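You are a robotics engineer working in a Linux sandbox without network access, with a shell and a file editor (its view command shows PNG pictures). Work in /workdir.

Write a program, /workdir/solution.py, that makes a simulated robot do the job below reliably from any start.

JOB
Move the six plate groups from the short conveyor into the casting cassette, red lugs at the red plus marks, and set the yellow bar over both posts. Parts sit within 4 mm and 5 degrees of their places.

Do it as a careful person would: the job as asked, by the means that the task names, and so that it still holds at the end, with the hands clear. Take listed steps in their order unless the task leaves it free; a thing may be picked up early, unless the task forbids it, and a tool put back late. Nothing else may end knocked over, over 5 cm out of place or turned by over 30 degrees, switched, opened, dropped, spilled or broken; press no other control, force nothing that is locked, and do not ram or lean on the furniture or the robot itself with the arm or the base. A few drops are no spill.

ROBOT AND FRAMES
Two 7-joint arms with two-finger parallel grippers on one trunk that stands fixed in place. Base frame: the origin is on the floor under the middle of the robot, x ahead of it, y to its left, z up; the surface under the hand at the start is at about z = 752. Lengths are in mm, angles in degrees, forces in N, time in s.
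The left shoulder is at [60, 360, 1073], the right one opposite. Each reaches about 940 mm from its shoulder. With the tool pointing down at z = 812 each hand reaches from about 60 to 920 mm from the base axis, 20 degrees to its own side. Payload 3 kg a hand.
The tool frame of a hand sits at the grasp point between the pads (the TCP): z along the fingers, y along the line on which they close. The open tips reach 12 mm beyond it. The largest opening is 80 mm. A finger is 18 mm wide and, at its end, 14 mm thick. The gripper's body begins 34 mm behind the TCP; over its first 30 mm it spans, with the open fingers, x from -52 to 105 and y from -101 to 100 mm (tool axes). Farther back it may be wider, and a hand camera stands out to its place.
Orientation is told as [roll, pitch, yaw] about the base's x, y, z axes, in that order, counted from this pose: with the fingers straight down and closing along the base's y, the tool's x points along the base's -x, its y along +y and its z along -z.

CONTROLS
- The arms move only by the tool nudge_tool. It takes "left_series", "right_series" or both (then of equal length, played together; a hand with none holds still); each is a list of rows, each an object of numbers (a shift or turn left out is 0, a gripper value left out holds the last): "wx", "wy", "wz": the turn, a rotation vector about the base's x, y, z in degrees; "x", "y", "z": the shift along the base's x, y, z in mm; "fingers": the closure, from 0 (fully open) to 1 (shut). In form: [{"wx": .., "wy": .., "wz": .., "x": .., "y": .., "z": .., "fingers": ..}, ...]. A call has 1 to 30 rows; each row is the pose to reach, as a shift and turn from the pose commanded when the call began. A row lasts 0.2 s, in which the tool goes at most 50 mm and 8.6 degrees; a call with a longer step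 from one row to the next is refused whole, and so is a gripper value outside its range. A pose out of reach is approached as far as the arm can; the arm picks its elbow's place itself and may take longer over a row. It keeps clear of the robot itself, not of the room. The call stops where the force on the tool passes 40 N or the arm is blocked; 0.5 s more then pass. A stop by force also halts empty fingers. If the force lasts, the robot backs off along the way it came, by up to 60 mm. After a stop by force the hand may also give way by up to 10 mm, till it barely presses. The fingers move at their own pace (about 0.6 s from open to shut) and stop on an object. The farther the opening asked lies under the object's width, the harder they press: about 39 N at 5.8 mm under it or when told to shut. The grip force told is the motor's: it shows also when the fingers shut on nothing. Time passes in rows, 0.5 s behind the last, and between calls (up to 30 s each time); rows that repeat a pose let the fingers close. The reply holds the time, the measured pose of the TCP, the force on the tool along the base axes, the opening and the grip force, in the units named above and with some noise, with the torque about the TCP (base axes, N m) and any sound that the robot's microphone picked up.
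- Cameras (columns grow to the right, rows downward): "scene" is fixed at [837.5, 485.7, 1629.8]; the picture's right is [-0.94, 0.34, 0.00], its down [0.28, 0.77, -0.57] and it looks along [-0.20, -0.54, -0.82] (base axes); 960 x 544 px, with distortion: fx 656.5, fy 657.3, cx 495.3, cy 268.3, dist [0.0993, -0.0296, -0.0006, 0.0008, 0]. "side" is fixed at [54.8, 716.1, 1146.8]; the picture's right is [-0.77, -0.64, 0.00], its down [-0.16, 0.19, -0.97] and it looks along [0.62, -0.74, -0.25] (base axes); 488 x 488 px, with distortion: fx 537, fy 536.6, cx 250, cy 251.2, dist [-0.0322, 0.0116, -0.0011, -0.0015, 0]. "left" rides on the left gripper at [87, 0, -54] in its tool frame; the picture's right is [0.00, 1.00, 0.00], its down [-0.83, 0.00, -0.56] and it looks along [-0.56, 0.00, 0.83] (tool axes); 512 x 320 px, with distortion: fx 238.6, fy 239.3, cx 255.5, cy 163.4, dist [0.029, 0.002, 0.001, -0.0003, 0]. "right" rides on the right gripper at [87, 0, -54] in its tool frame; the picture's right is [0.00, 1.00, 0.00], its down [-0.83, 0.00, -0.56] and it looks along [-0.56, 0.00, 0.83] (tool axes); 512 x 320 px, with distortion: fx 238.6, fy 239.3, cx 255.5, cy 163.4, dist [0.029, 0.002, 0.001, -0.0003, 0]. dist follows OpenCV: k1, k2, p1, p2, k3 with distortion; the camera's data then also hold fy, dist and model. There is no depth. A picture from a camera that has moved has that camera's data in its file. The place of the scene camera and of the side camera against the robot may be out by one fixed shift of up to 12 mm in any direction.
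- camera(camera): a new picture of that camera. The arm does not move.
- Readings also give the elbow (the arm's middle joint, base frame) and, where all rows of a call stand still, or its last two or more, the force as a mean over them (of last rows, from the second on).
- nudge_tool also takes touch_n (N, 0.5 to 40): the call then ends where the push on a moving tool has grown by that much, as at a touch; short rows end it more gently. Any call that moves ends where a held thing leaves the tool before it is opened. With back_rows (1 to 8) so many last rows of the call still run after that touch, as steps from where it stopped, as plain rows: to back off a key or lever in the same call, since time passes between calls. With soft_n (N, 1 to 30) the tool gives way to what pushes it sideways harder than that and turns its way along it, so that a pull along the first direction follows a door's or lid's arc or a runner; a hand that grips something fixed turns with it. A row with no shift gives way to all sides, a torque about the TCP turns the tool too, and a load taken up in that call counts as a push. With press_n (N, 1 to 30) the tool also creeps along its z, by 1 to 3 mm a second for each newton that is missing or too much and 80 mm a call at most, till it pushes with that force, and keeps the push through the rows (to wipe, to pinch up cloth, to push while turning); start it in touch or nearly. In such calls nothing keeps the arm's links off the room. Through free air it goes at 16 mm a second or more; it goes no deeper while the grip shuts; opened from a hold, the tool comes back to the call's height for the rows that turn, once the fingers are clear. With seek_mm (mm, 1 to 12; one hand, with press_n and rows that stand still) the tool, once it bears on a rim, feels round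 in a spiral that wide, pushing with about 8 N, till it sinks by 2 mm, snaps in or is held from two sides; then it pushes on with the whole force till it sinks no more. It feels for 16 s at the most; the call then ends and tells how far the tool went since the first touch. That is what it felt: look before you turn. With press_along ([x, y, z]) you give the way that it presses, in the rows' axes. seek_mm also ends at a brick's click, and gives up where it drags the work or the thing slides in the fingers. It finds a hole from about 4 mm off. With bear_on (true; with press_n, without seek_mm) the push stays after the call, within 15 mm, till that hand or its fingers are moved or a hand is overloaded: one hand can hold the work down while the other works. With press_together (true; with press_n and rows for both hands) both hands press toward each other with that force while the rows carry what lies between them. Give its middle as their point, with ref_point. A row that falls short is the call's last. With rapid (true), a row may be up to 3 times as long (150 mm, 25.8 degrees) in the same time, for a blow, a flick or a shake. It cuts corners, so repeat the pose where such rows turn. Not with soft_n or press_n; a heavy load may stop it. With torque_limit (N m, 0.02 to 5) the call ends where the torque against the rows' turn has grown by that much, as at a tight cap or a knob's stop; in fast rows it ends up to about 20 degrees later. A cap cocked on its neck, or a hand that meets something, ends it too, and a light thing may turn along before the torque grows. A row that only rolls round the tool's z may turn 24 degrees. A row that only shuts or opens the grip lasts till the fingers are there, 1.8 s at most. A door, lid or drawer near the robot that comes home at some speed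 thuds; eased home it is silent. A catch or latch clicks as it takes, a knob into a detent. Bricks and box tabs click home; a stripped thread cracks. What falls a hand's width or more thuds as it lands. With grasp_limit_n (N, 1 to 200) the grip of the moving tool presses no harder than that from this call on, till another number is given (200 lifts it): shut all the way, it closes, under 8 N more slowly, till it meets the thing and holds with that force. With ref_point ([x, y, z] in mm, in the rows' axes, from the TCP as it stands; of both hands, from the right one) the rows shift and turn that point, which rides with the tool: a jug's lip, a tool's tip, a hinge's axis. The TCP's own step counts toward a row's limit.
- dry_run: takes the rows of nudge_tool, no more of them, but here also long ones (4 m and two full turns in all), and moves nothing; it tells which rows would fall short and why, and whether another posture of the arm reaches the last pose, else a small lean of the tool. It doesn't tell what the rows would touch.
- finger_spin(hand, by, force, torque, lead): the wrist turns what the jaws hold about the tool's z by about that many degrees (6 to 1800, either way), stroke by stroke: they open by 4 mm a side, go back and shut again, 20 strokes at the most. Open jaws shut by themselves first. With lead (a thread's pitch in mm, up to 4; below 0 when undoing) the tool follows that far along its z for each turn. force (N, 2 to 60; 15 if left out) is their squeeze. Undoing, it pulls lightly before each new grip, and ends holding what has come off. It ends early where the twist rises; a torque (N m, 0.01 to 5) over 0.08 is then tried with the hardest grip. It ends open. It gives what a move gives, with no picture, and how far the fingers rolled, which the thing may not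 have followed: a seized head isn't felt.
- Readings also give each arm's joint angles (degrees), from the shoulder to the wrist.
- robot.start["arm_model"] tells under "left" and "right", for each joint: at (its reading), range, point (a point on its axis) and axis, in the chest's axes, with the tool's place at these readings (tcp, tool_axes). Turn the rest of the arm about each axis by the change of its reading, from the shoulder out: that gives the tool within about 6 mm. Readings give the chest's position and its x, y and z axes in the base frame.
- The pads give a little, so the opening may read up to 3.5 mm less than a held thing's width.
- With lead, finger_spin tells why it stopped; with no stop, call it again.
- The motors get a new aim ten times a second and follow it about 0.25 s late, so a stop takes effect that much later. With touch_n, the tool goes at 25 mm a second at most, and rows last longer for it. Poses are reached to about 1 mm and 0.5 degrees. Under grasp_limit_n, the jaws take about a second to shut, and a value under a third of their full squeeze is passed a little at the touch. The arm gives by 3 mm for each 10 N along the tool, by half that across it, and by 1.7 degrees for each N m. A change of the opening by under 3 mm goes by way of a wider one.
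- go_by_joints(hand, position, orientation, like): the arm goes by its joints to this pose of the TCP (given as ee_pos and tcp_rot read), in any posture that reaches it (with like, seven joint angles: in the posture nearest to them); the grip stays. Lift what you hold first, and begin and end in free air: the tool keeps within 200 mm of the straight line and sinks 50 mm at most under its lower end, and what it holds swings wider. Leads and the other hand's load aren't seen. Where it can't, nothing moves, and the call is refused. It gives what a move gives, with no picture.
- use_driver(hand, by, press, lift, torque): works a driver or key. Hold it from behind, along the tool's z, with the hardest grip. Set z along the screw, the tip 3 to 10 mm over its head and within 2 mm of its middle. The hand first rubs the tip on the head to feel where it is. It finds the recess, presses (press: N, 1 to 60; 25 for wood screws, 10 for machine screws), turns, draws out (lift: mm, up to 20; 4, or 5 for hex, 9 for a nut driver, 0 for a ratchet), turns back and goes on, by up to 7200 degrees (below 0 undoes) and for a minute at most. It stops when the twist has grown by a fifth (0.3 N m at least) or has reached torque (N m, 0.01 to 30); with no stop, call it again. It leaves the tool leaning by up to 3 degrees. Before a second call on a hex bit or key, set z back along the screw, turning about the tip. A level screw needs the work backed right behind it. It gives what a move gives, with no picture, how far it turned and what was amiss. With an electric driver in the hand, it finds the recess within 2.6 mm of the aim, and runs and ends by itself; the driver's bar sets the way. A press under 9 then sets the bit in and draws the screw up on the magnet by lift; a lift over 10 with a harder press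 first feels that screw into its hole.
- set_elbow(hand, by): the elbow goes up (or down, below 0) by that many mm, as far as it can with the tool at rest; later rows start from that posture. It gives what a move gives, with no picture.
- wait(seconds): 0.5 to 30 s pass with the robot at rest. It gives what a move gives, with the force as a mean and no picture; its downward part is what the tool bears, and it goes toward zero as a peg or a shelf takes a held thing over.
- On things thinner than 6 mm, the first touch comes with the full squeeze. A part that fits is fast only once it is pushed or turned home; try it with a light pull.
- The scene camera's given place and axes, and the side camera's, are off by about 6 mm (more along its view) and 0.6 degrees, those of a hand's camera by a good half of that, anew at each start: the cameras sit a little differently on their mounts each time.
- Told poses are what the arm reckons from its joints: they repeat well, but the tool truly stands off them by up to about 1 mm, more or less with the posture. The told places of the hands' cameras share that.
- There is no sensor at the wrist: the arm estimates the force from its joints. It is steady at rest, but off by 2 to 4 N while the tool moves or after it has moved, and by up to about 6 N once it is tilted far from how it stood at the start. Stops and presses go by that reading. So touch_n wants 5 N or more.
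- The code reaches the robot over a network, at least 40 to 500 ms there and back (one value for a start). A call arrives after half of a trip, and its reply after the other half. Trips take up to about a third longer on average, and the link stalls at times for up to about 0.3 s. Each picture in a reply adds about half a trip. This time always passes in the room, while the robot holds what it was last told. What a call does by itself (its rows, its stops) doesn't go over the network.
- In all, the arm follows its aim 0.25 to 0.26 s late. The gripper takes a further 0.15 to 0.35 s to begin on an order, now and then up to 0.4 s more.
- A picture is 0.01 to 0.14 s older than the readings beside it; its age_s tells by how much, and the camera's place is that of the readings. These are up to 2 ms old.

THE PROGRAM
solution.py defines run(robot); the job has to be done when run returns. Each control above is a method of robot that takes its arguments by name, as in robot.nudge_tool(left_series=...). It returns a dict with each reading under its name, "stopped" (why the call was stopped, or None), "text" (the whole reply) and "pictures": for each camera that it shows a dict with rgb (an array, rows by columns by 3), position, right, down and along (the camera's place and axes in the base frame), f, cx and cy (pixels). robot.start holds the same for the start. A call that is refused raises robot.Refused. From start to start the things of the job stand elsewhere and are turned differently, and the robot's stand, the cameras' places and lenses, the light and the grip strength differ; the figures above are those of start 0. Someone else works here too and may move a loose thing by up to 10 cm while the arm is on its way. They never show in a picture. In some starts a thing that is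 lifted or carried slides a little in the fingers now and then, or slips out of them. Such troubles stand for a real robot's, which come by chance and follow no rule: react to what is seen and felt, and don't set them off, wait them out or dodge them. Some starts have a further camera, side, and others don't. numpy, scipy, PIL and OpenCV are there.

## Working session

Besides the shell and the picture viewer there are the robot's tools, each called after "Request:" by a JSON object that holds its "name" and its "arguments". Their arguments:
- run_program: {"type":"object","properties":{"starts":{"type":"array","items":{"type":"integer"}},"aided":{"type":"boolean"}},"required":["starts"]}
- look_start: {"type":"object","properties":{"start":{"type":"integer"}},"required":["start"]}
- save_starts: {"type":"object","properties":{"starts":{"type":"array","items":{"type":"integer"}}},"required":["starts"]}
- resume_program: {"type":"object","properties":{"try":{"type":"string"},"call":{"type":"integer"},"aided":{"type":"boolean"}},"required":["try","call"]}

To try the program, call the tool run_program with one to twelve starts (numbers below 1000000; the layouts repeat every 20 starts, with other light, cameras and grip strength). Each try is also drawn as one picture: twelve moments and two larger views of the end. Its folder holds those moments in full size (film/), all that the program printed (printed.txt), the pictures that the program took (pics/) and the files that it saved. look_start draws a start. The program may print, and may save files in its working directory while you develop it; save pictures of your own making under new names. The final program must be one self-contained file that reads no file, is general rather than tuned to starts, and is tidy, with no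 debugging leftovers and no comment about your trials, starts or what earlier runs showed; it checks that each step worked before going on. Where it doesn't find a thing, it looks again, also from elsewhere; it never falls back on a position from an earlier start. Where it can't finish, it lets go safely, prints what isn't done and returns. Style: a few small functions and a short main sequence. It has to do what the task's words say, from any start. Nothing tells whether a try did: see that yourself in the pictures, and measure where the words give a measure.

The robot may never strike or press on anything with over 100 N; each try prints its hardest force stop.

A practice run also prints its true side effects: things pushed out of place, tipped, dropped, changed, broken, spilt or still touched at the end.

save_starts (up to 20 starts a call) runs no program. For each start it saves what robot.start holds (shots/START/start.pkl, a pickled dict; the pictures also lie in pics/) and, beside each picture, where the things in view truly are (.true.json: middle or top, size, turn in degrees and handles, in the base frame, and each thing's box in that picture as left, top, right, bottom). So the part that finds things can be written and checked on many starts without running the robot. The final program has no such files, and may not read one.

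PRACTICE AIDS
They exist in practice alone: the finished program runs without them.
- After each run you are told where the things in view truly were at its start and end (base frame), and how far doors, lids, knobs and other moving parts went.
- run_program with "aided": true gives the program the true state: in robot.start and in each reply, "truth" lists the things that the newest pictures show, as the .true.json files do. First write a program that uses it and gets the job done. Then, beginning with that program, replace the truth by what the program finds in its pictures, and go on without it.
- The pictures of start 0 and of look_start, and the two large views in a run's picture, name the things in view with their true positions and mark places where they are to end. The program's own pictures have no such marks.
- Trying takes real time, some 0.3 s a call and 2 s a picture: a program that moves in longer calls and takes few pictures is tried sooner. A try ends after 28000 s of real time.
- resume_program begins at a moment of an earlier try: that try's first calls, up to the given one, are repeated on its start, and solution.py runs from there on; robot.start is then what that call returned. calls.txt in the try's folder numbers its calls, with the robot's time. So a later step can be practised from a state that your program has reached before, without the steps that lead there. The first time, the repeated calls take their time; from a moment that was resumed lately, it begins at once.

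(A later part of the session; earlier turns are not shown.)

View /workdir/dbg/m.png

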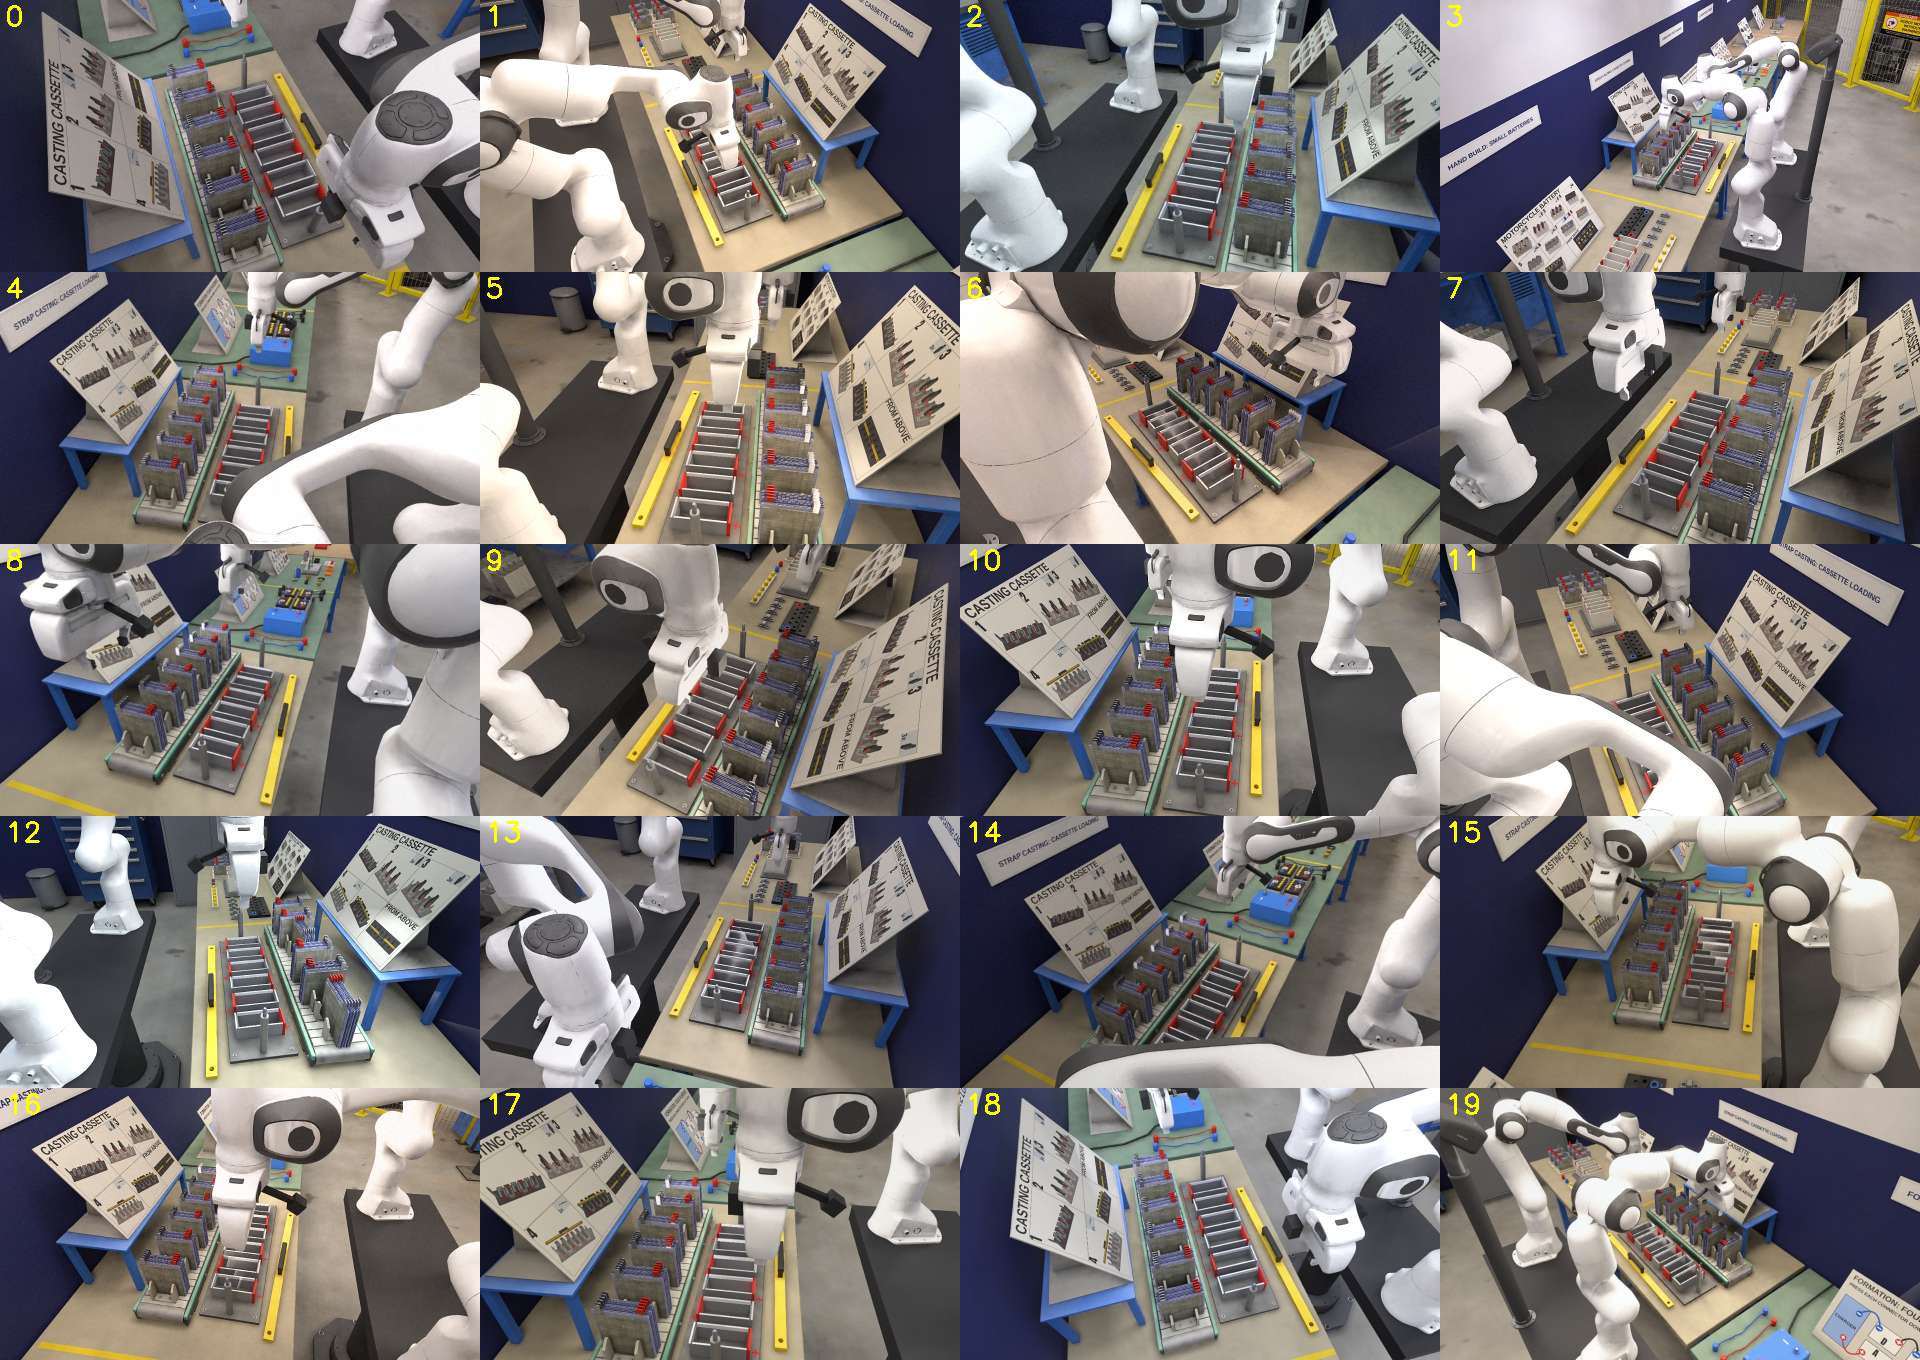

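View /workdir/dbg/z.png

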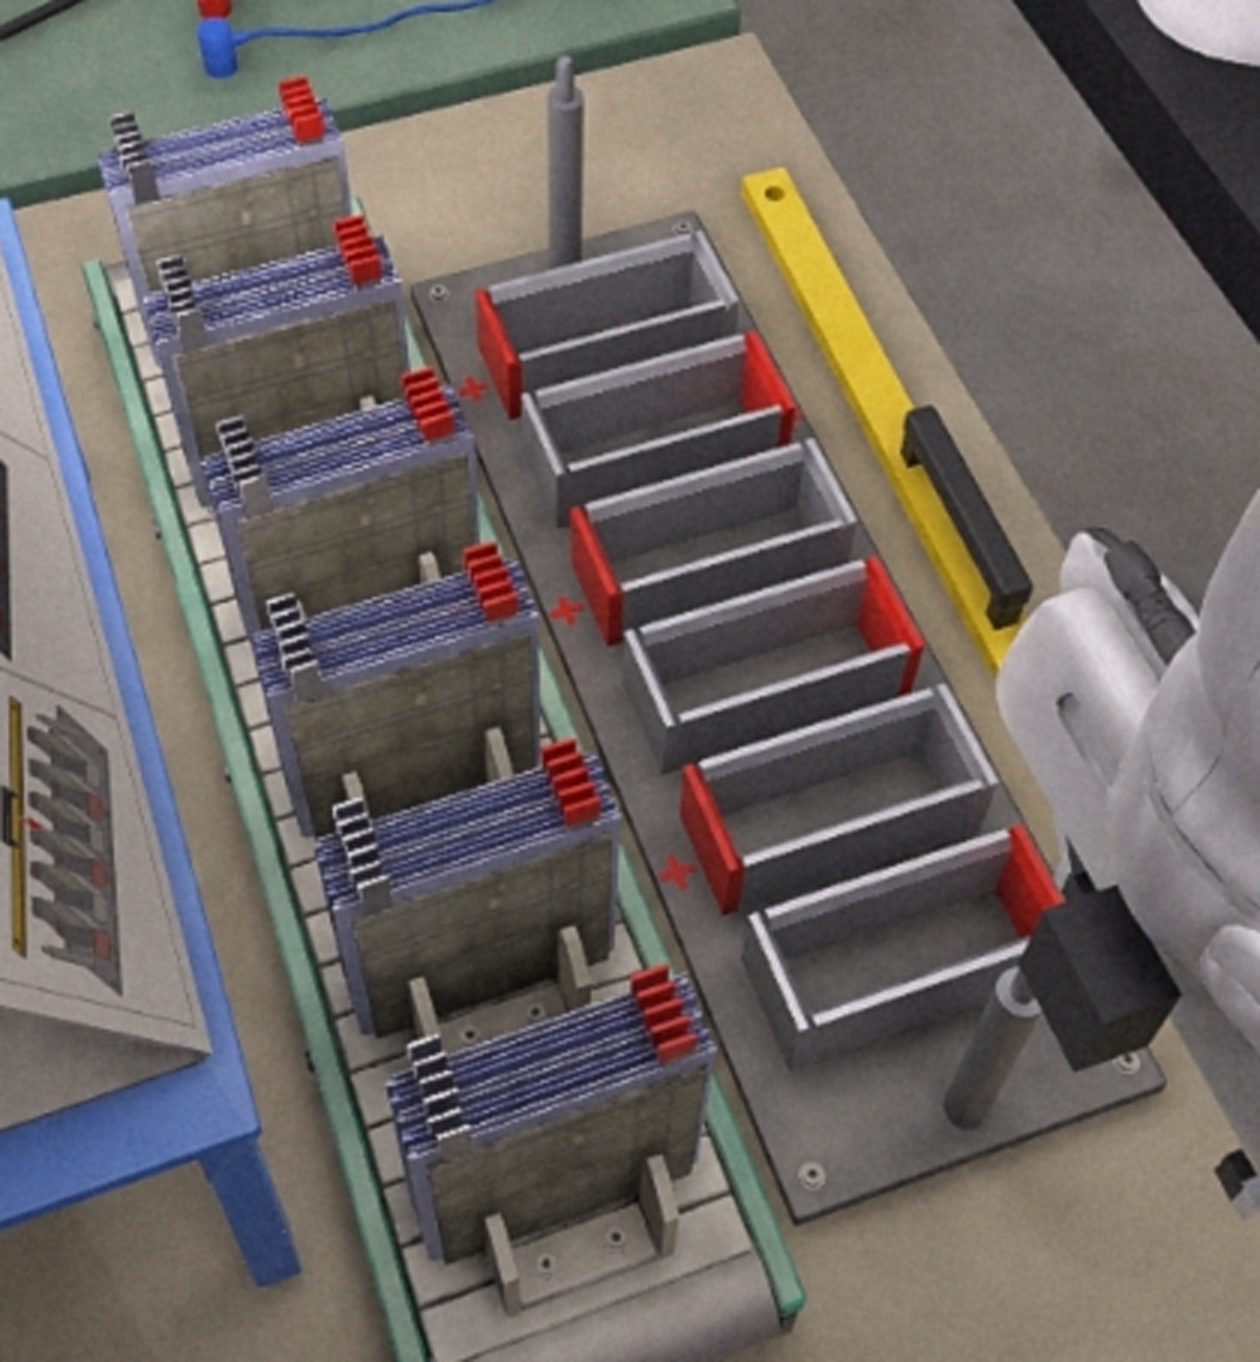

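View /workdir/dbg/l.png

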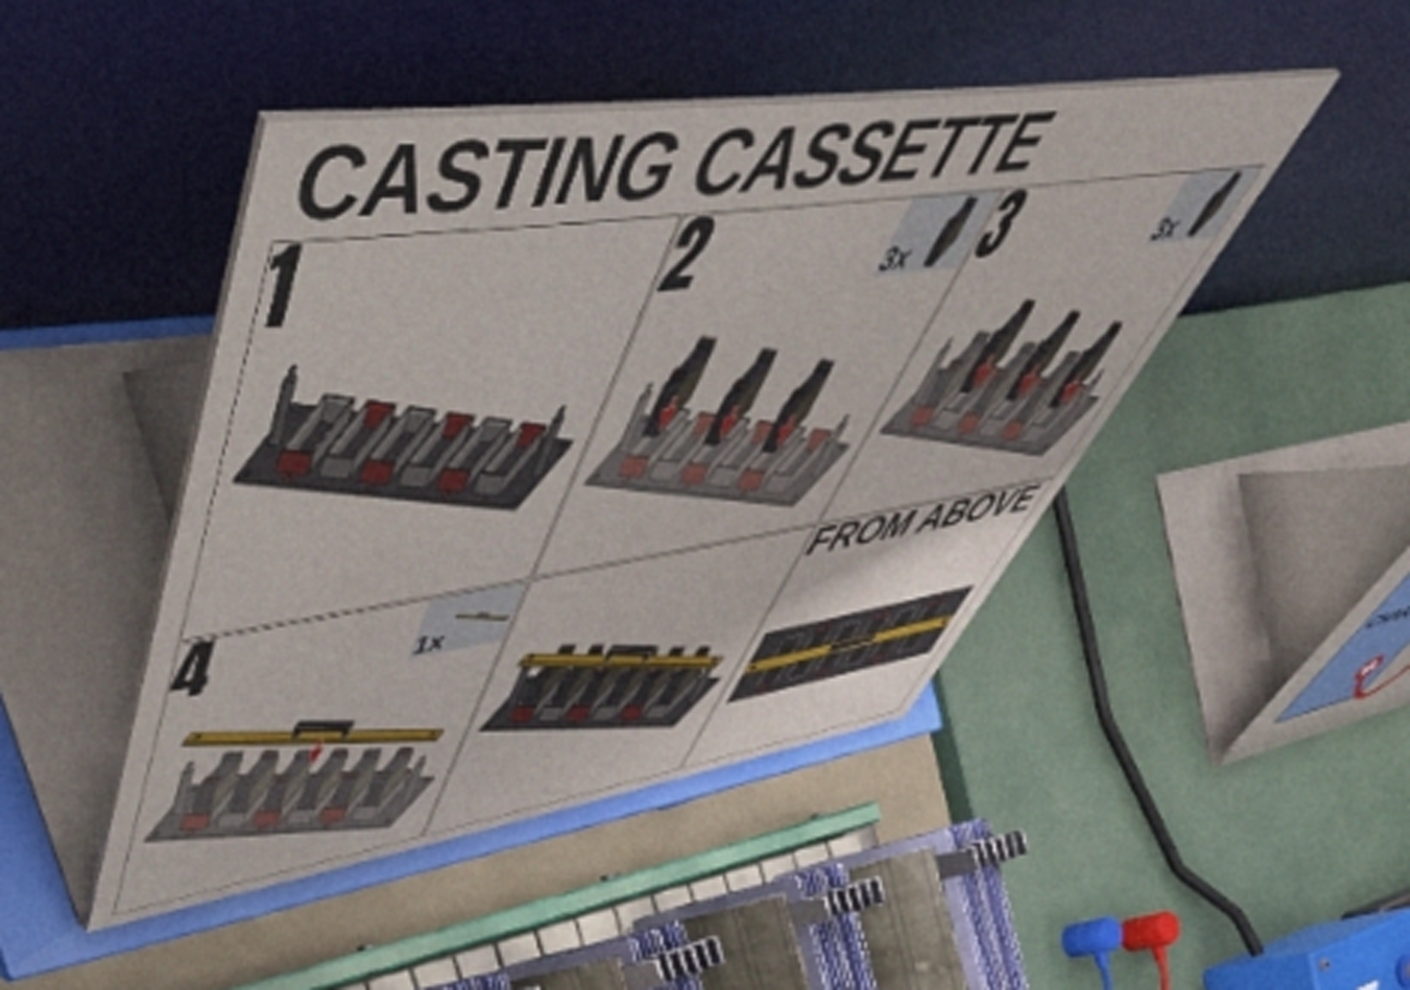

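Request:
{"name": "look_start", "arguments": {"start": 12}}

```text
time_s: 0.0
left_ee_pos: [619.1, 120.3, 1118.1]
left_tcp_rot: [0.0, 0.0, 0.0]
left_contact_force: [0.0, 0.0, 0.0]
left_moment: [0.0, 0.0, 0.0]
left_finger_gap: 80.0
left_finger_force: 0.0
left_joint angles: [18.6, 8.9, 4.9, 100.2, -0.8, 70.9, 23.8]
left_elbow: [181.0, 312.0, 1372.9]
right_ee_pos: [537.9, -303.9, 1161.1]
right_tcp_rot: [0.0, 0.0, 0.0]
right_contact_force: [0.0, 0.0, 0.0]
right_moment: [0.0, 0.0, 0.0]
right_finger_gap: 80.0
right_finger_force: 0.0
right_joint angles: [2.2, -14.4, 4.1, 121.1, 1.1, 73.2, 5.8]
right_elbow: [61.1, -354.1, 1399.9]
chest position: [0.2, 0.0, 1073.0]
chest axes: [[1.0, 0.0, 0.0], [0.0, 1.0, 0.0], [0.0, 0.0, 1.0]]
pictures: runs/002_start12/pics/000_scene.png, runs/002_start12/pics/000_right.png, runs/002_start12/pics/000_left.png, runs/002_start12/pics/000_side.png
```

```bash
cd /workdir; python3 -c "
import cv2,numpy as np
im=cv2.imread('shots/12/pics/000_scene.png')
cv2.imwrite('dbg/z.png',cv2.resize(im[130:544,380:800],None,fx=3,fy=3,interpolation=cv2.INTER_CUBIC))
ims=[]
for i in [0,1,2,12,17,14]:
    ims.append(np.hstack([cv2.imread(f'shots/{i}/pics/000_{c}.png') for c in ('right','left')]))
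cv2.imwrite('dbg/m.png',np.vstack([np.hstack(ims[r*2:r*2+2]) for r in range(3)]))
"; cat shots/12/pics/000_scene.true.json
```

```text
{"time_s": 0.0, "things": [{"name": "red-tipped plate group", "centre": [765.0, 100.0, 873.0], "size": [118.0, 38.0, 151.0], "yaw": 0.0, "tilt": 0, "foot_top_z": [798.0, 949.0], "box": [543, 159, 609, 238]}, {"name": "red-tipped plate group", "centre": [765.0, 0.0, 873.0], "size": [118.0, 38.0, 151.0], "yaw": 0.0, "tilt": 0, "foot_top_z": [798.0, 949.0], "box": [554, 181, 625, 265]}, {"name": "red-tipped plate group", "centre": [768.0, -92.0, 873.0], "size": [118.0, 38.0, 151.0], "yaw": -87.0, "tilt": 0, "foot_top_z": [798.0, 949.0], "box": [581, 197, 630, 273]}, {"name": "red-tipped plate group", "centre": [765.0, -200.0, 873.0], "size": [118.0, 38.0, 151.0], "yaw": 0.0, "tilt": 0, "foot_top_z": [798.0, 949.0], "box": [580, 239, 668, 335]}, {"name": "red-tipped plate group", "centre": [765.0, -300.0, 873.0], "size": [118.0, 38.0, 151.0], "yaw": 0.0, "tilt": 0, "foot_top_z": [798.0, 949.0], "box": [597, 277, 697, 380]}, {"name": "red-tipped plate group", "centre": [767.0, -412.0, 873.0], "size": [118.0, 38.0, 151.0], "yaw": -88.0, "tilt": 0, "foot_top_z": [798.0, 949.0], "box": [639, 315, 726, 467]}, {"name": "hold-down bar", "centre": [442.0, -184.0, 766.0], "size": [580.0, 28.0, 52.0], "yaw": -91.0, "tilt": 0, "foot_top_z": [740.0, 792.0], "box": [412, 259, 436, 529]}, {"name": "cell link", "centre": [575.0, 345.0, 751.0], "size": [50.0, 17.0, 23.0], "yaw": 0.0, "tilt": 0, "foot_top_z": [740.0, 763.0], "box": [462, 196, 476, 208]}]}
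```

View /workdir/dbg/z.png

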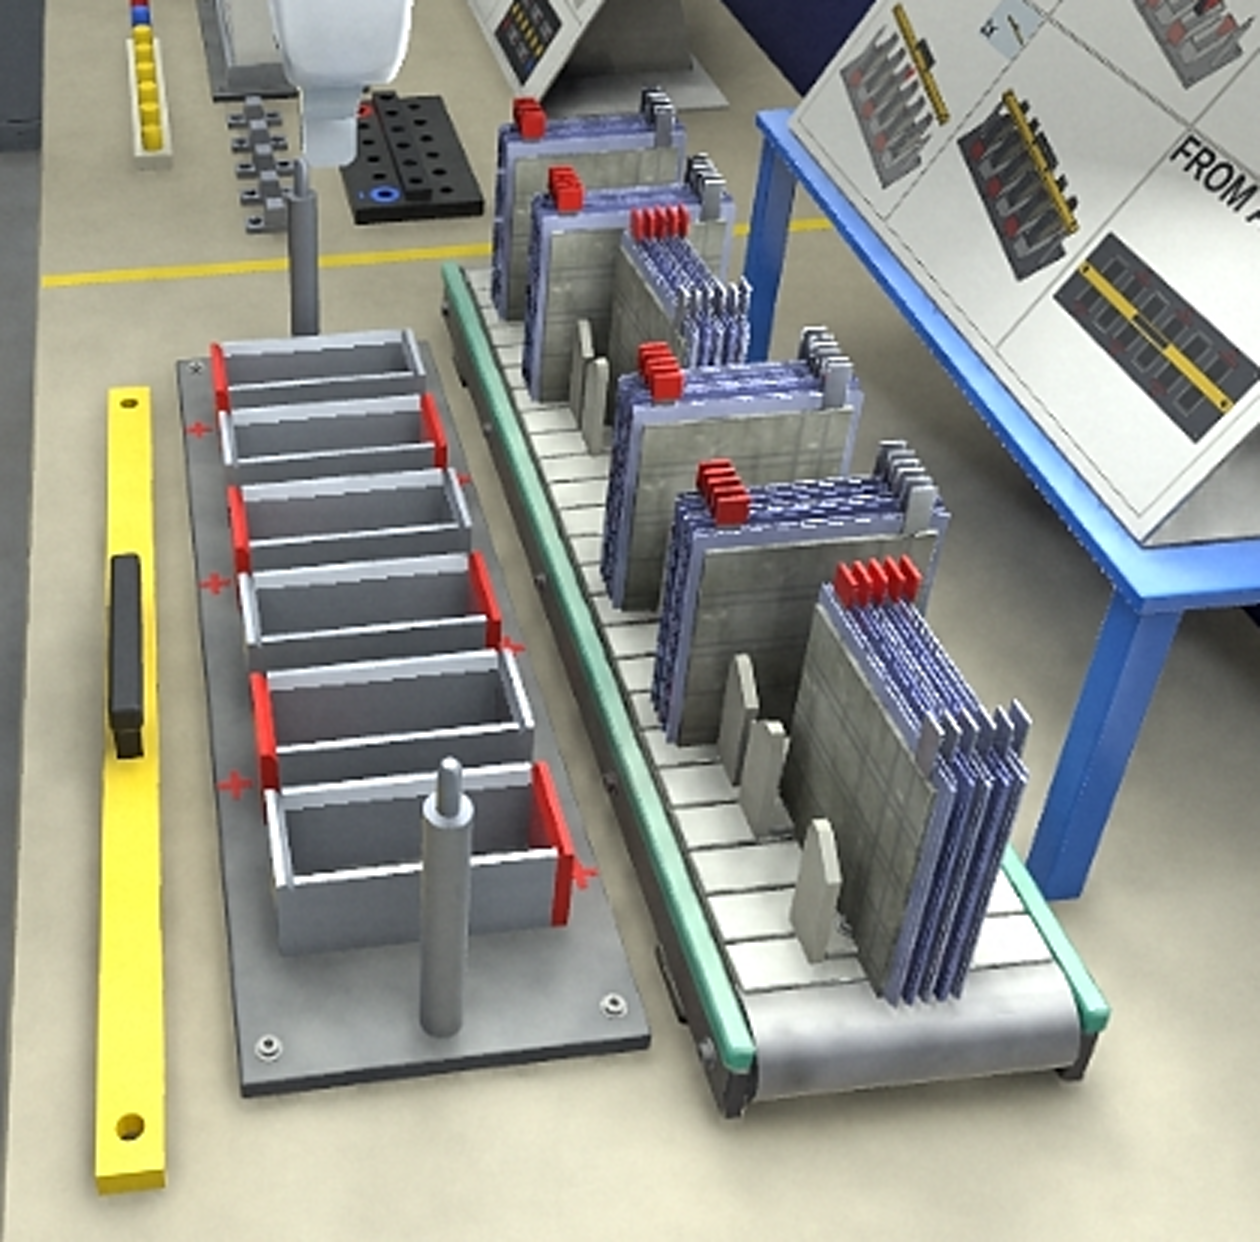

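View /workdir/dbg/m.png

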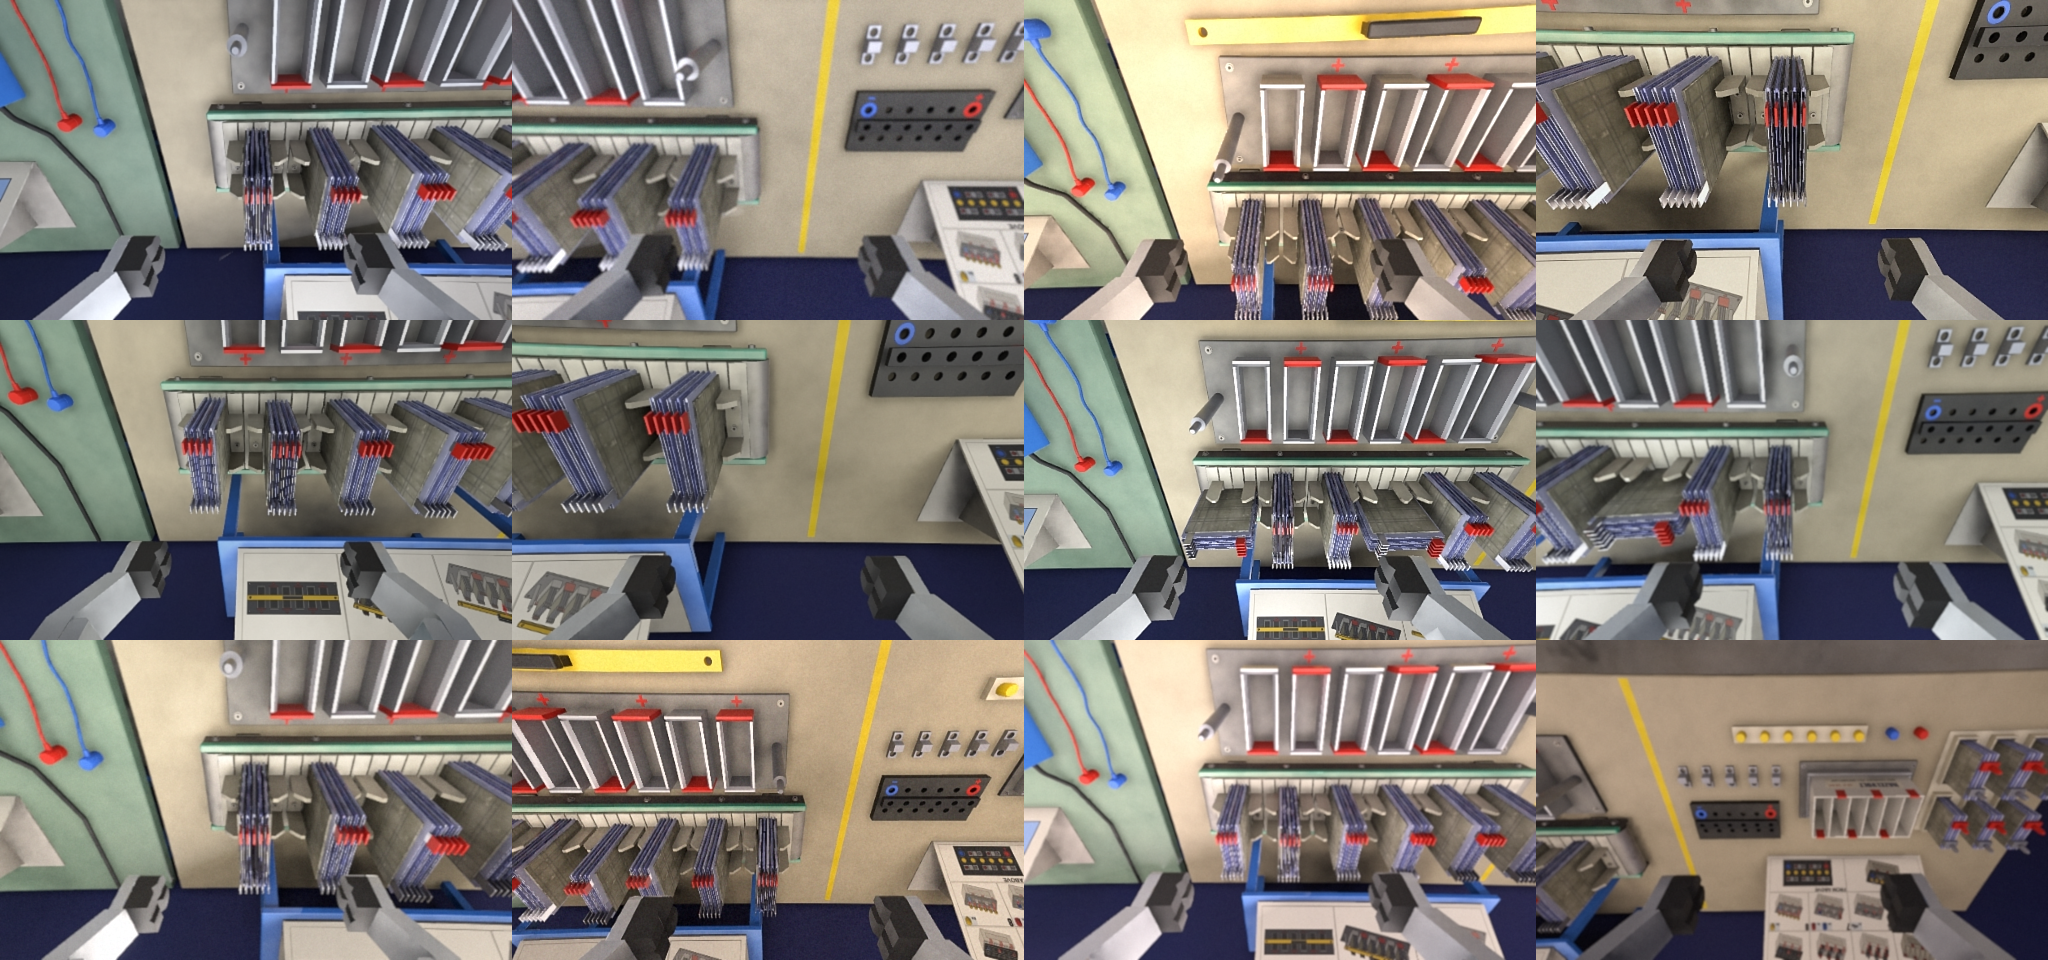

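View /workdir/runs/002_start12/pics/000_scene.png

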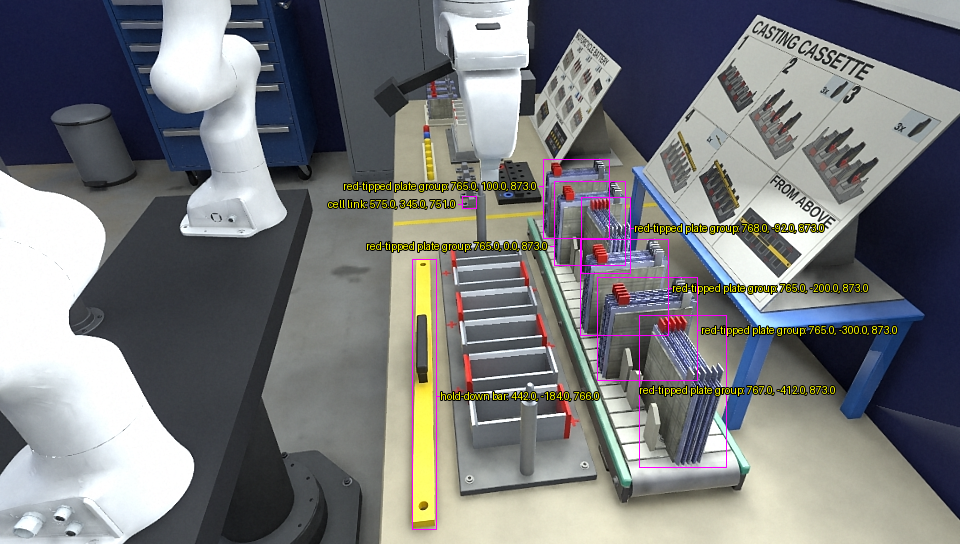

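```bash
cd /workdir; ls -R runs | head -30; python3 -c "
import json,glob,collections
c=collections.Counter()
for f in glob.glob('shots/*/pics/*.true.json'):
    for t in json.load(open(f))['things']: c[(t['name'],tuple(t.keys()))]+=1
for k,v in c.items(): print(v,k)
"
```

```text
runs:
002_start12

runs/002_start12:
pics

runs/002_start12/pics:
000_left.json
000_left.png
000_right.json
000_right.png
000_scene.json
000_scene.png
000_side.json
000_side.png
425 ('red-tipped plate group', ('name', 'centre', 'size', 'yaw', 'tilt', 'foot_top_z', 'box'))
48 ('hold-down bar', ('name', 'centre', 'size', 'yaw', 'tilt', 'foot_top_z', 'box'))
57 ('leaflet', ('name', 'centre', 'size', 'yaw', 'tilt', 'foot_top_z', 'box'))
56 ('cell link', ('name', 'centre', 'size', 'yaw', 'tilt', 'foot_top_z', 'box'))
55 ('red-tipped plate group', ('name', 'centre', 'size', 'yaw', 'tilt', 'foot_top_z'))
32 ('hold-down bar', ('name', 'centre', 'size', 'yaw', 'tilt', 'foot_top_z'))
60 ('cell link', ('name', 'centre', 'size', 'yaw', 'tilt', 'foot_top_z'))
11 ('motorcycle battery cover', ('name', 'centre', 'size', 'yaw', 'tilt', 'foot_top_z', 'box'))
9 ('motorcycle battery cover', ('name', 'centre', 'size', 'yaw', 'tilt', 'foot_top_z'))
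16 ('blue connector', ('name', 'centre', 'size', 'yaw', 'tilt', 'foot_top_z'))
11 ('blue lead', ('name', 'centre', 'corners', 'top_z', 'box'))
20 ('blue connector', ('name', 'centre', 'size', 'yaw', 'tilt', 'foot_top_z', 'box'))
5 ('blue lead', ('name', 'centre', 'corners', 'top_z'))
6 ('red connector', ('name', 'centre', 'size', 'yaw', 'tilt', 'foot_top_z', 'box'))
4 ('red lead', ('name', 'centre', 'corners', 'top_z', 'box'))
10 ('red connector', ('name', 'centre', 'size', 'yaw', 'tilt', 'foot_top_z'))
4 ('red lead', ('name', 'centre', 'corners', 'top_z'))
3 ('leaflet', ('name', 'centre', 'size', 'yaw', 'tilt', 'foot_top_z'))
4 ('push-in vent plug', ('name', 'centre', 'size', 'yaw', 'tilt', 'foot_top_z', 'box'))
4 ('motorcycle battery case', ('name', 'centre', 'size', 'yaw', 'tilt', 'foot_top_z', 'box'))
4 ('push-in vent plug', ('name', 'centre', 'size', 'yaw', 'tilt', 'foot_top_z'))
4 ('motorcycle battery case', ('name', 'centre', 'size', 'yaw', 'tilt', 'foot_top_z'))
```

```bash
cd /workdir; cat > solution.py <<'EOF'
import pickle, numpy as np
from scipy.spatial.transform import Rotation as Rot
def run(robot):
    st = {'r': robot.start}
    log = []
    def pose(h):
        r = st['r']
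        return np.array(r[h+'_ee_pos']), Rot.from_euler('xyz', r[h+'_tcp_rot'], degrees=True)
    def move(h, p, rpy, **kw):
        p0, R0 = pose(h)
        R1 = Rot.from_euler('xyz', rpy, degrees=True)
        w = (R1*R0.inv()).as_rotvec(degrees=True); d = np.array(p)-p0
        n = int(max(np.linalg.norm(d)/35, np.linalg.norm(w)/7))+1
        rows = [dict(zip(('x','y','z','wx','wy','wz'), map(float, np.r_[d, w]*min(1,(i+1)/n)))) for i in range(n+1)]
        r = robot.nudge_tool(**{h+'_series': rows}, **kw); st['r'] = r
        print(h, p, rpy, '->', r[h+'_ee_pos'], r[h+'_tcp_rot'], r['stopped'], list(r.get('pictures', {})), r[h+'_joint angles'], r['time_s'])
        return r
    def snap(h):
        r = robot.camera(camera=h); st['r'] = r
        log.append((h, r))
    r = move('left', (400, 560, 1200), (0,0,0))
    print(r['text'])
    for p, o in [((450,-150,1250),(0,0,0)), ((580,-50,1250),(0,25,0)), ((560,0,1100),(0,20,0)), ((560,-150,1020),(0,20,0)),
                 ((500,-150,1000),(0,0,0)), ((480,-270,950),(0,0,0)), ((500,0,950),(0,0,0)), ((480,150,1000),(0,0,0)), ((430,-13,900),(0,0,0)), ((430,-13,1050),(0,20,0)),
                 ((440,-250,880),(0,20,0)),
                 ((720,-250,1030),(0,0,0)), ((765,-250,985),(0,0,0)), ((740,-150,1050),(0,20,0)),
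                 ((600,-200,1050),(0,0,-90)), ((600,-100,980),(0,0,-90)), ((740,-200,1030),(0,0,-90)), ((600,-150,1050),(0,0,0)), ((600,-300,1000),(0,0,90)), ((700,-380,980),(0,0,90)),((600,-300,1050),(0,0,90)),
                 ((640,-150,1050),(0,0,170))]:
        move('right', p, o); snap('right')
    print(st['r']['text'])
    snap('scene')
    pickle.dump(log, open('log.pkl','wb'))
EOF
```

```text
(no output)
```

Request:
{"name": "run_program", "arguments": {"starts": [0], "aided": true}}

```text
start 0: the program crashed; ended at 7 s after 3 calls; force stops 0; side effects: none; picture: runs/003_start0/film.png
truly, at the start (base frame, mm): red-tipped plate group middle [765.0, 250.0, 873.0], turned 0.0 degrees; red-tipped plate group middle [765.0, 150.0, 873.0], turned 0.0 degrees; red-tipped plate group middle [765.0, 50.0, 873.0], turned 0.0 degrees; red-tipped plate group middle [762.0, -49.0, 873.0], turned 1.0 degrees; red-tipped plate group middle [765.0, -150.0, 873.0], turned 0.0 degrees; red-tipped plate group middle [765.0, -250.0, 873.0], turned 0.0 degrees; hold-down bar middle [440.0, -13.0, 766.0], turned -92.0 degrees; cell link middle [575.0, 495.0, 751.0], turned 0.0 degrees; cell link middle [575.0, 545.0, 751.0], turned 0.0 degrees; cell link middle [575.0, 595.0, 751.0], turned 0.0 degrees; motorcycle battery cover middle [695.0, 595.0, 753.0], turned -90.0 degrees; leaflet middle [976.0, 0.0, 1073.0], turned -90.0 degrees; blue lead middle [590.0, -522.0, 749.0]; blue connector middle [725.0, -520.0, 756.0], turned 180.0 degrees; cell link middle [575.0, 645.0, 751.0], turned 0.0 degrees
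truly, at the end (base frame, mm): red-tipped plate group middle [765.0, 250.0, 873.0], turned 0.0 degrees; red-tipped plate group middle [765.0, 150.0, 873.0], turned 0.0 degrees; red-tipped plate group middle [765.0, 50.0, 873.0], turned 0.0 degrees; red-tipped plate group middle [762.0, -49.0, 873.0], turned 1.0 degrees; red-tipped plate group middle [765.0, -150.0, 873.0], turned 0.0 degrees; red-tipped plate group middle [765.0, -250.0, 873.0], turned 0.0 degrees; hold-down bar middle [440.0, -13.0, 766.0], turned -92.0 degrees
left (400, 560, 1200) (0, 0, 0) -> [399.8, 560.0, 1200.3] [0.0, 0.0, 0.0] None [] [-10.7, -31.2, -15.4, 129.1, -8.0, 81.3, -22.8] 3.1
time_s: 3.1
left_ee_pos: [399.8, 560.0, 1200.3]
left_tcp_rot: [0.0, 0.0, 0.0]
left_contact_force: [-1.1, 1.9, -0.3]
left_moment: [-0.03, -0.23, -0.02]
left_finger_gap: 79.9
left_finger_force: 0.1
left_joint angles: [-10.7, -31.2, -15.4, 129.1, -8.0, 81.3, -22.8]
left_elbow: [-37.8, 363.8, 1384.1]
right_ee_pos: [624.6, -253.2, 1093.5]
right_tcp_rot: [0.0, 0.0, 0.1]
right_contact_force: [0.1, 1.7, 0.7]
right_moment: [-0.13, 0.0, -0.04]
right_finger_gap: 79.9
right_finger_force: 0.1
right_joint angles: [6.0, 3.7, 4.8, 110.5, -0.3, 65.8, 10.9]
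right_elbow: [161.1, -341.9, 1383.0]
left joints allow a turn about the tool's z of: [240.0, -210.0]
chest position: [0.1, 0.0, 1073.1]
chest axes: [[1.0, 0.0001, 0.0], [-0.0001, 1.0, 0.0], [0.0, 0.0, 1.0]]
right (450, -150, 1250) (0, 0, 0) -> [449.7, -150.2, 1249.9] [0.0, -0.1, 0.0] None [] [12.7, -21.2, 12.5, 114.0, 4.5, 86.7, 24.1] 5.8
Traceback (most recent call last):
  File "solution.py", line 29, in run
    move('right', p, o); snap('right')
    ~~~~^^^^^^^^^^^^^^^
  File "solution.py", line 10, in move
    p0, R0 = pose(h)
             ~~~~^^^
  File "solution.py", line 8, in pose
    return np.array(r[h+'_ee_pos']), Rot.from_euler('xyz', r[h+'_tcp_rot'], degrees=True)
                    ~^^^^^^^^^^^^^
KeyError: 'right_ee_pos'
```

```bash
cd /workdir; python3 - <<'EOF'
s=open('solution.py').read()
s=s.replace("r = robot.camera(camera=h); st['r'] = r\n        log.append((h, r))","r = robot.camera(camera=h)\n        log.append((h, r, st['r']))")
s=s.replace("print(st['r']['text'])","print(log[-1][1]['text'], list(log[-1][1]))")
open('solution.py','w').write(s)
EOF
```

```text
(no output)
```

Request:
{"name": "run_program", "arguments": {"starts": [0], "aided": true}}

```text
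start 0: the program ran to its end; ended at 71 s after 46 calls; force stops 0; side effects: none; picture: runs/004_start0/film.png
truly, at the start (base frame, mm): red-tipped plate group middle [765.0, 250.0, 873.0], turned 0.0 degrees; red-tipped plate group middle [765.0, 150.0, 873.0], turned 0.0 degrees; red-tipped plate group middle [765.0, 50.0, 873.0], turned 0.0 degrees; red-tipped plate group middle [762.0, -49.0, 873.0], turned 1.0 degrees; red-tipped plate group middle [765.0, -150.0, 873.0], turned 0.0 degrees; red-tipped plate group middle [765.0, -250.0, 873.0], turned 0.0 degrees; hold-down bar middle [440.0, -13.0, 766.0], turned -92.0 degrees; cell link middle [575.0, 495.0, 751.0], turned 0.0 degrees; cell link middle [575.0, 545.0, 751.0], turned 0.0 degrees; cell link middle [575.0, 595.0, 751.0], turned 0.0 degrees; motorcycle battery cover middle [695.0, 595.0, 753.0], turned -90.0 degrees; leaflet middle [976.0, 0.0, 1073.0], turned -90.0 degrees; blue lead middle [590.0, -522.0, 749.0]; blue connector middle [725.0, -520.0, 756.0], turned 180.0 degrees; cell link middle [575.0, 645.0, 751.0], turned 0.0 degrees
truly, at the end (base frame, mm): red-tipped plate group middle [765.0, 250.0, 873.0], turned 0.0 degrees; red-tipped plate group middle [765.0, 150.0, 873.0], turned 0.0 degrees; red-tipped plate group middle [765.0, 50.0, 873.0], turned 0.0 degrees; red-tipped plate group middle [762.0, -49.0, 873.0], turned 1.0 degrees; red-tipped plate group middle [765.0, -150.0, 873.0], turned 0.0 degrees; red-tipped plate group middle [765.0, -250.0, 873.0], turned 0.0 degrees; hold-down bar middle [440.0, -13.0, 766.0], turned -92.0 degrees; leaflet middle [976.0, 0.0, 1073.0], turned -90.0 degrees
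9, 12.9, 11.2, 107.2, 4.9, 78.9, 19.6] 14.5
right (500, -150, 1000) (0, 0, 0) -> [499.8, -150.1, 1000.4] [-0.4, -0.1, 0.1] None [] [12.3, -5.2, 13.3, 135.7, 1.0, 49.4, 24.7] 16.8
right (480, -270, 950) (0, 0, 0) -> [479.9, -270.2, 949.5] [0.1, 0.0, -0.2] None [] [6.6, -9.1, 5.6, 149.2, 1.6, 39.8, 11.1] 19.1
right (500, 0, 950) (0, 0, 0) -> [500.2, 1.3, 950.1] [0.0, 0.0, 0.2] None [] [20.9, 13.0, 18.9, 121.6, -5.8, 46.3, 43.2] 22.4
right (480, 150, 1000) (0, 0, 0) -> [480.2, 149.7, 1000.4] [0.0, 0.0, 0.2] None [] [34.0, 24.2, 19.0, 97.3, -8.9, 59.9, 55.8] 25.1
right (430, -13, 900) (0, 0, 0) -> [429.6, -13.5, 899.6] [0.2, -0.1, -0.3] None [] [25.5, 9.1, 17.3, 136.1, -4.5, 35.0, 46.6] 28.0
right (430, -13, 1050) (0, 20, 0) -> [430.7, -13.2, 1050.6] [-0.1, 19.9, 0.2] None [] [21.3, 3.6, 17.7, 115.5, 11.4, 77.1, 34.7] 30.7
right (440, -250, 880) (0, 20, 0) -> [439.3, -250.3, 879.5] [0.1, 20.2, -0.2] None [] [8.7, 4.0, 5.6, 143.3, 5.9, 52.4, 10.2] 34.1
right (720, -250, 1030) (0, 0, 0) -> [720.1, -249.4, 1029.9] [-0.2, 0.3, 0.0] None [] [7.2, 23.3, 2.8, 92.6, -1.3, 64.4, 10.3] 37.7
right (765, -250, 985) (0, 0, 0) -> [765.1, -250.5, 984.7] [0.1, -0.3, 0.0] None [] [6.9, 33.8, 2.5, 82.9, -1.5, 63.0, 9.6] 39.8
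right (740, -150, 1050) (0, 20, 0) -> [740.6, -155.0, 1046.0] [-0.1, 18.8, 0.3] None [] [13.8, 62.0, 5.5, 22.4, 0.5, 113.9, 17.0] 42.4
right (600, -200, 1050) (0, 0, -90) -> [599.8, -200.7, 1050.8] [0.2, 0.1, -90.2] None [] [20.8, 3.5, -4.4, 117.3, 0.4, 59.0, 106.4] 47.1
right (600, -100, 980) (0, 0, -90) -> [600.2, -99.0, 979.8] [0.1, 0.1, -90.1] None [] [26.0, 14.3, -0.2, 113.8, 0.1, 51.8, 115.8] 49.6
right (740, -200, 1030) (0, 0, -90) -> [739.4, -201.0, 1029.8] [-0.1, 0.1, -90.0] None [] [16.4, 28.7, -4.2, 84.3, 2.3, 67.1, 101.9] 52.3
right (600, -150, 1050) (0, 0, 0) -> [600.5, -149.0, 1050.8] [0.1, -0.3, 0.0] None [] [13.5, 6.4, 8.0, 113.6, -1.0, 59.7, 22.0] 56.5
right (600, -300, 1000) (0, 0, 90) -> [599.6, -300.5, 999.7] [0.0, -0.1, 90.0] None [] [2.0, 3.9, 4.3, 124.9, -0.2, 51.2, -83.5] 60.8
right (700, -380, 980) (0, 0, 90) -> [699.9, -380.1, 979.4] [-0.1, 0.0, 89.9] None [] [-2.9, 20.9, 1.2, 104.1, -0.5, 54.9, -91.4] 63.2
right (600, -300, 1050) (0, 0, 90) -> [600.5, -299.8, 1050.8] [-0.3, 0.1, 89.9] None [] [1.7, 0.4, 4.7, 121.2, -0.2, 58.1, -83.5] 65.9
right (640, -150, 1050) (0, 0, 170) -> [639.7, -149.5, 1050.1] [0.4, 0.1, 170.3] None [] [6.7, 13.2, 14.4, 104.8, -4.1, 62.5, -147.6] 70.0
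taken ['stopped', 'text', 'taken', 'truth', 'pictures']
```

```bash
cd /workdir; ls runs/004_start0 runs/004_start0/pics | head -80; head -5 runs/004_start0/calls.txt | cut -c1-300; python3 -c "
import pickle,cv2,numpy as np
L=pickle.load(open('runs/004_start0/log.pkl','rb'))
ims=[r['pictures'][h]['rgb'][...,::-1].copy() for h,r,s in L[:-1]]
for i,m in enumerate(ims): cv2.putText(m,str(i),(5,25),0,0.9,(0,255,255),2)
while len(ims)%4: ims.append(ims[0]*0)
cv2.imwrite('dbg/m.png',np.vstack([np.hstack(ims[r*4:r*4+4]) for r in range(len(ims)//4)]))
print({k:v for k,v in L[0][1]['pictures']['right'].items() if k!='rgb'})
"
```

```text
runs/004_start0:
calls.txt
film
film.png
log.pkl
pics
printed.txt
solution.py

runs/004_start0/pics:
000_left.json
000_left.png
000_right.json
000_right.png
000_scene.json
000_scene.png
000_side.json
000_side.png
004_right.json
004_right.png
006_right.json
006_right.png
009_right.json
009_right.png
011_right.json
011_right.png
013_right.json
013_right.png
016_right.json
016_right.png
019_right.json
019_right.png
021_right.json
021_right.png
024_right.json
024_right.png
026_right.json
026_right.png
029_right.json
029_right.png
031_right.json
031_right.png
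034_right.json
034_right.png
036_right.json
036_right.png
039_right.json
039_right.png
041_right.json
041_right.png
044_right.json
044_right.png
046_right.json
046_right.png
049_right.json
049_right.png
051_right.json
051_right.png
054_right.json
054_right.png
056_right.json
056_right.png
057_scene.json
057_scene.png
1 2.9 s nudge_tool
2 5.8 s nudge_tool
3 6.2 s camera
4 9.0 s nudge_tool
5 9.4 s camera
{'position': array([ 363.5, -150.2, 1303.8]), 'right': array([-0.0021,  1.    ,  0.0017]), 'down': array([8.271e-01, 7.000e-04, 5.622e-01]), 'along': array([ 0.5622,  0.0026, -0.8271]), 'f': 238.6, 'cx': 255.5, 'cy': 163.4, 'fy': 239.3, 'dist': array([ 0.029 ,  0.002 ,  0.001 , -0.0003,  0.    ]), 'model': 'radial', 'age_s': 0.047}
```

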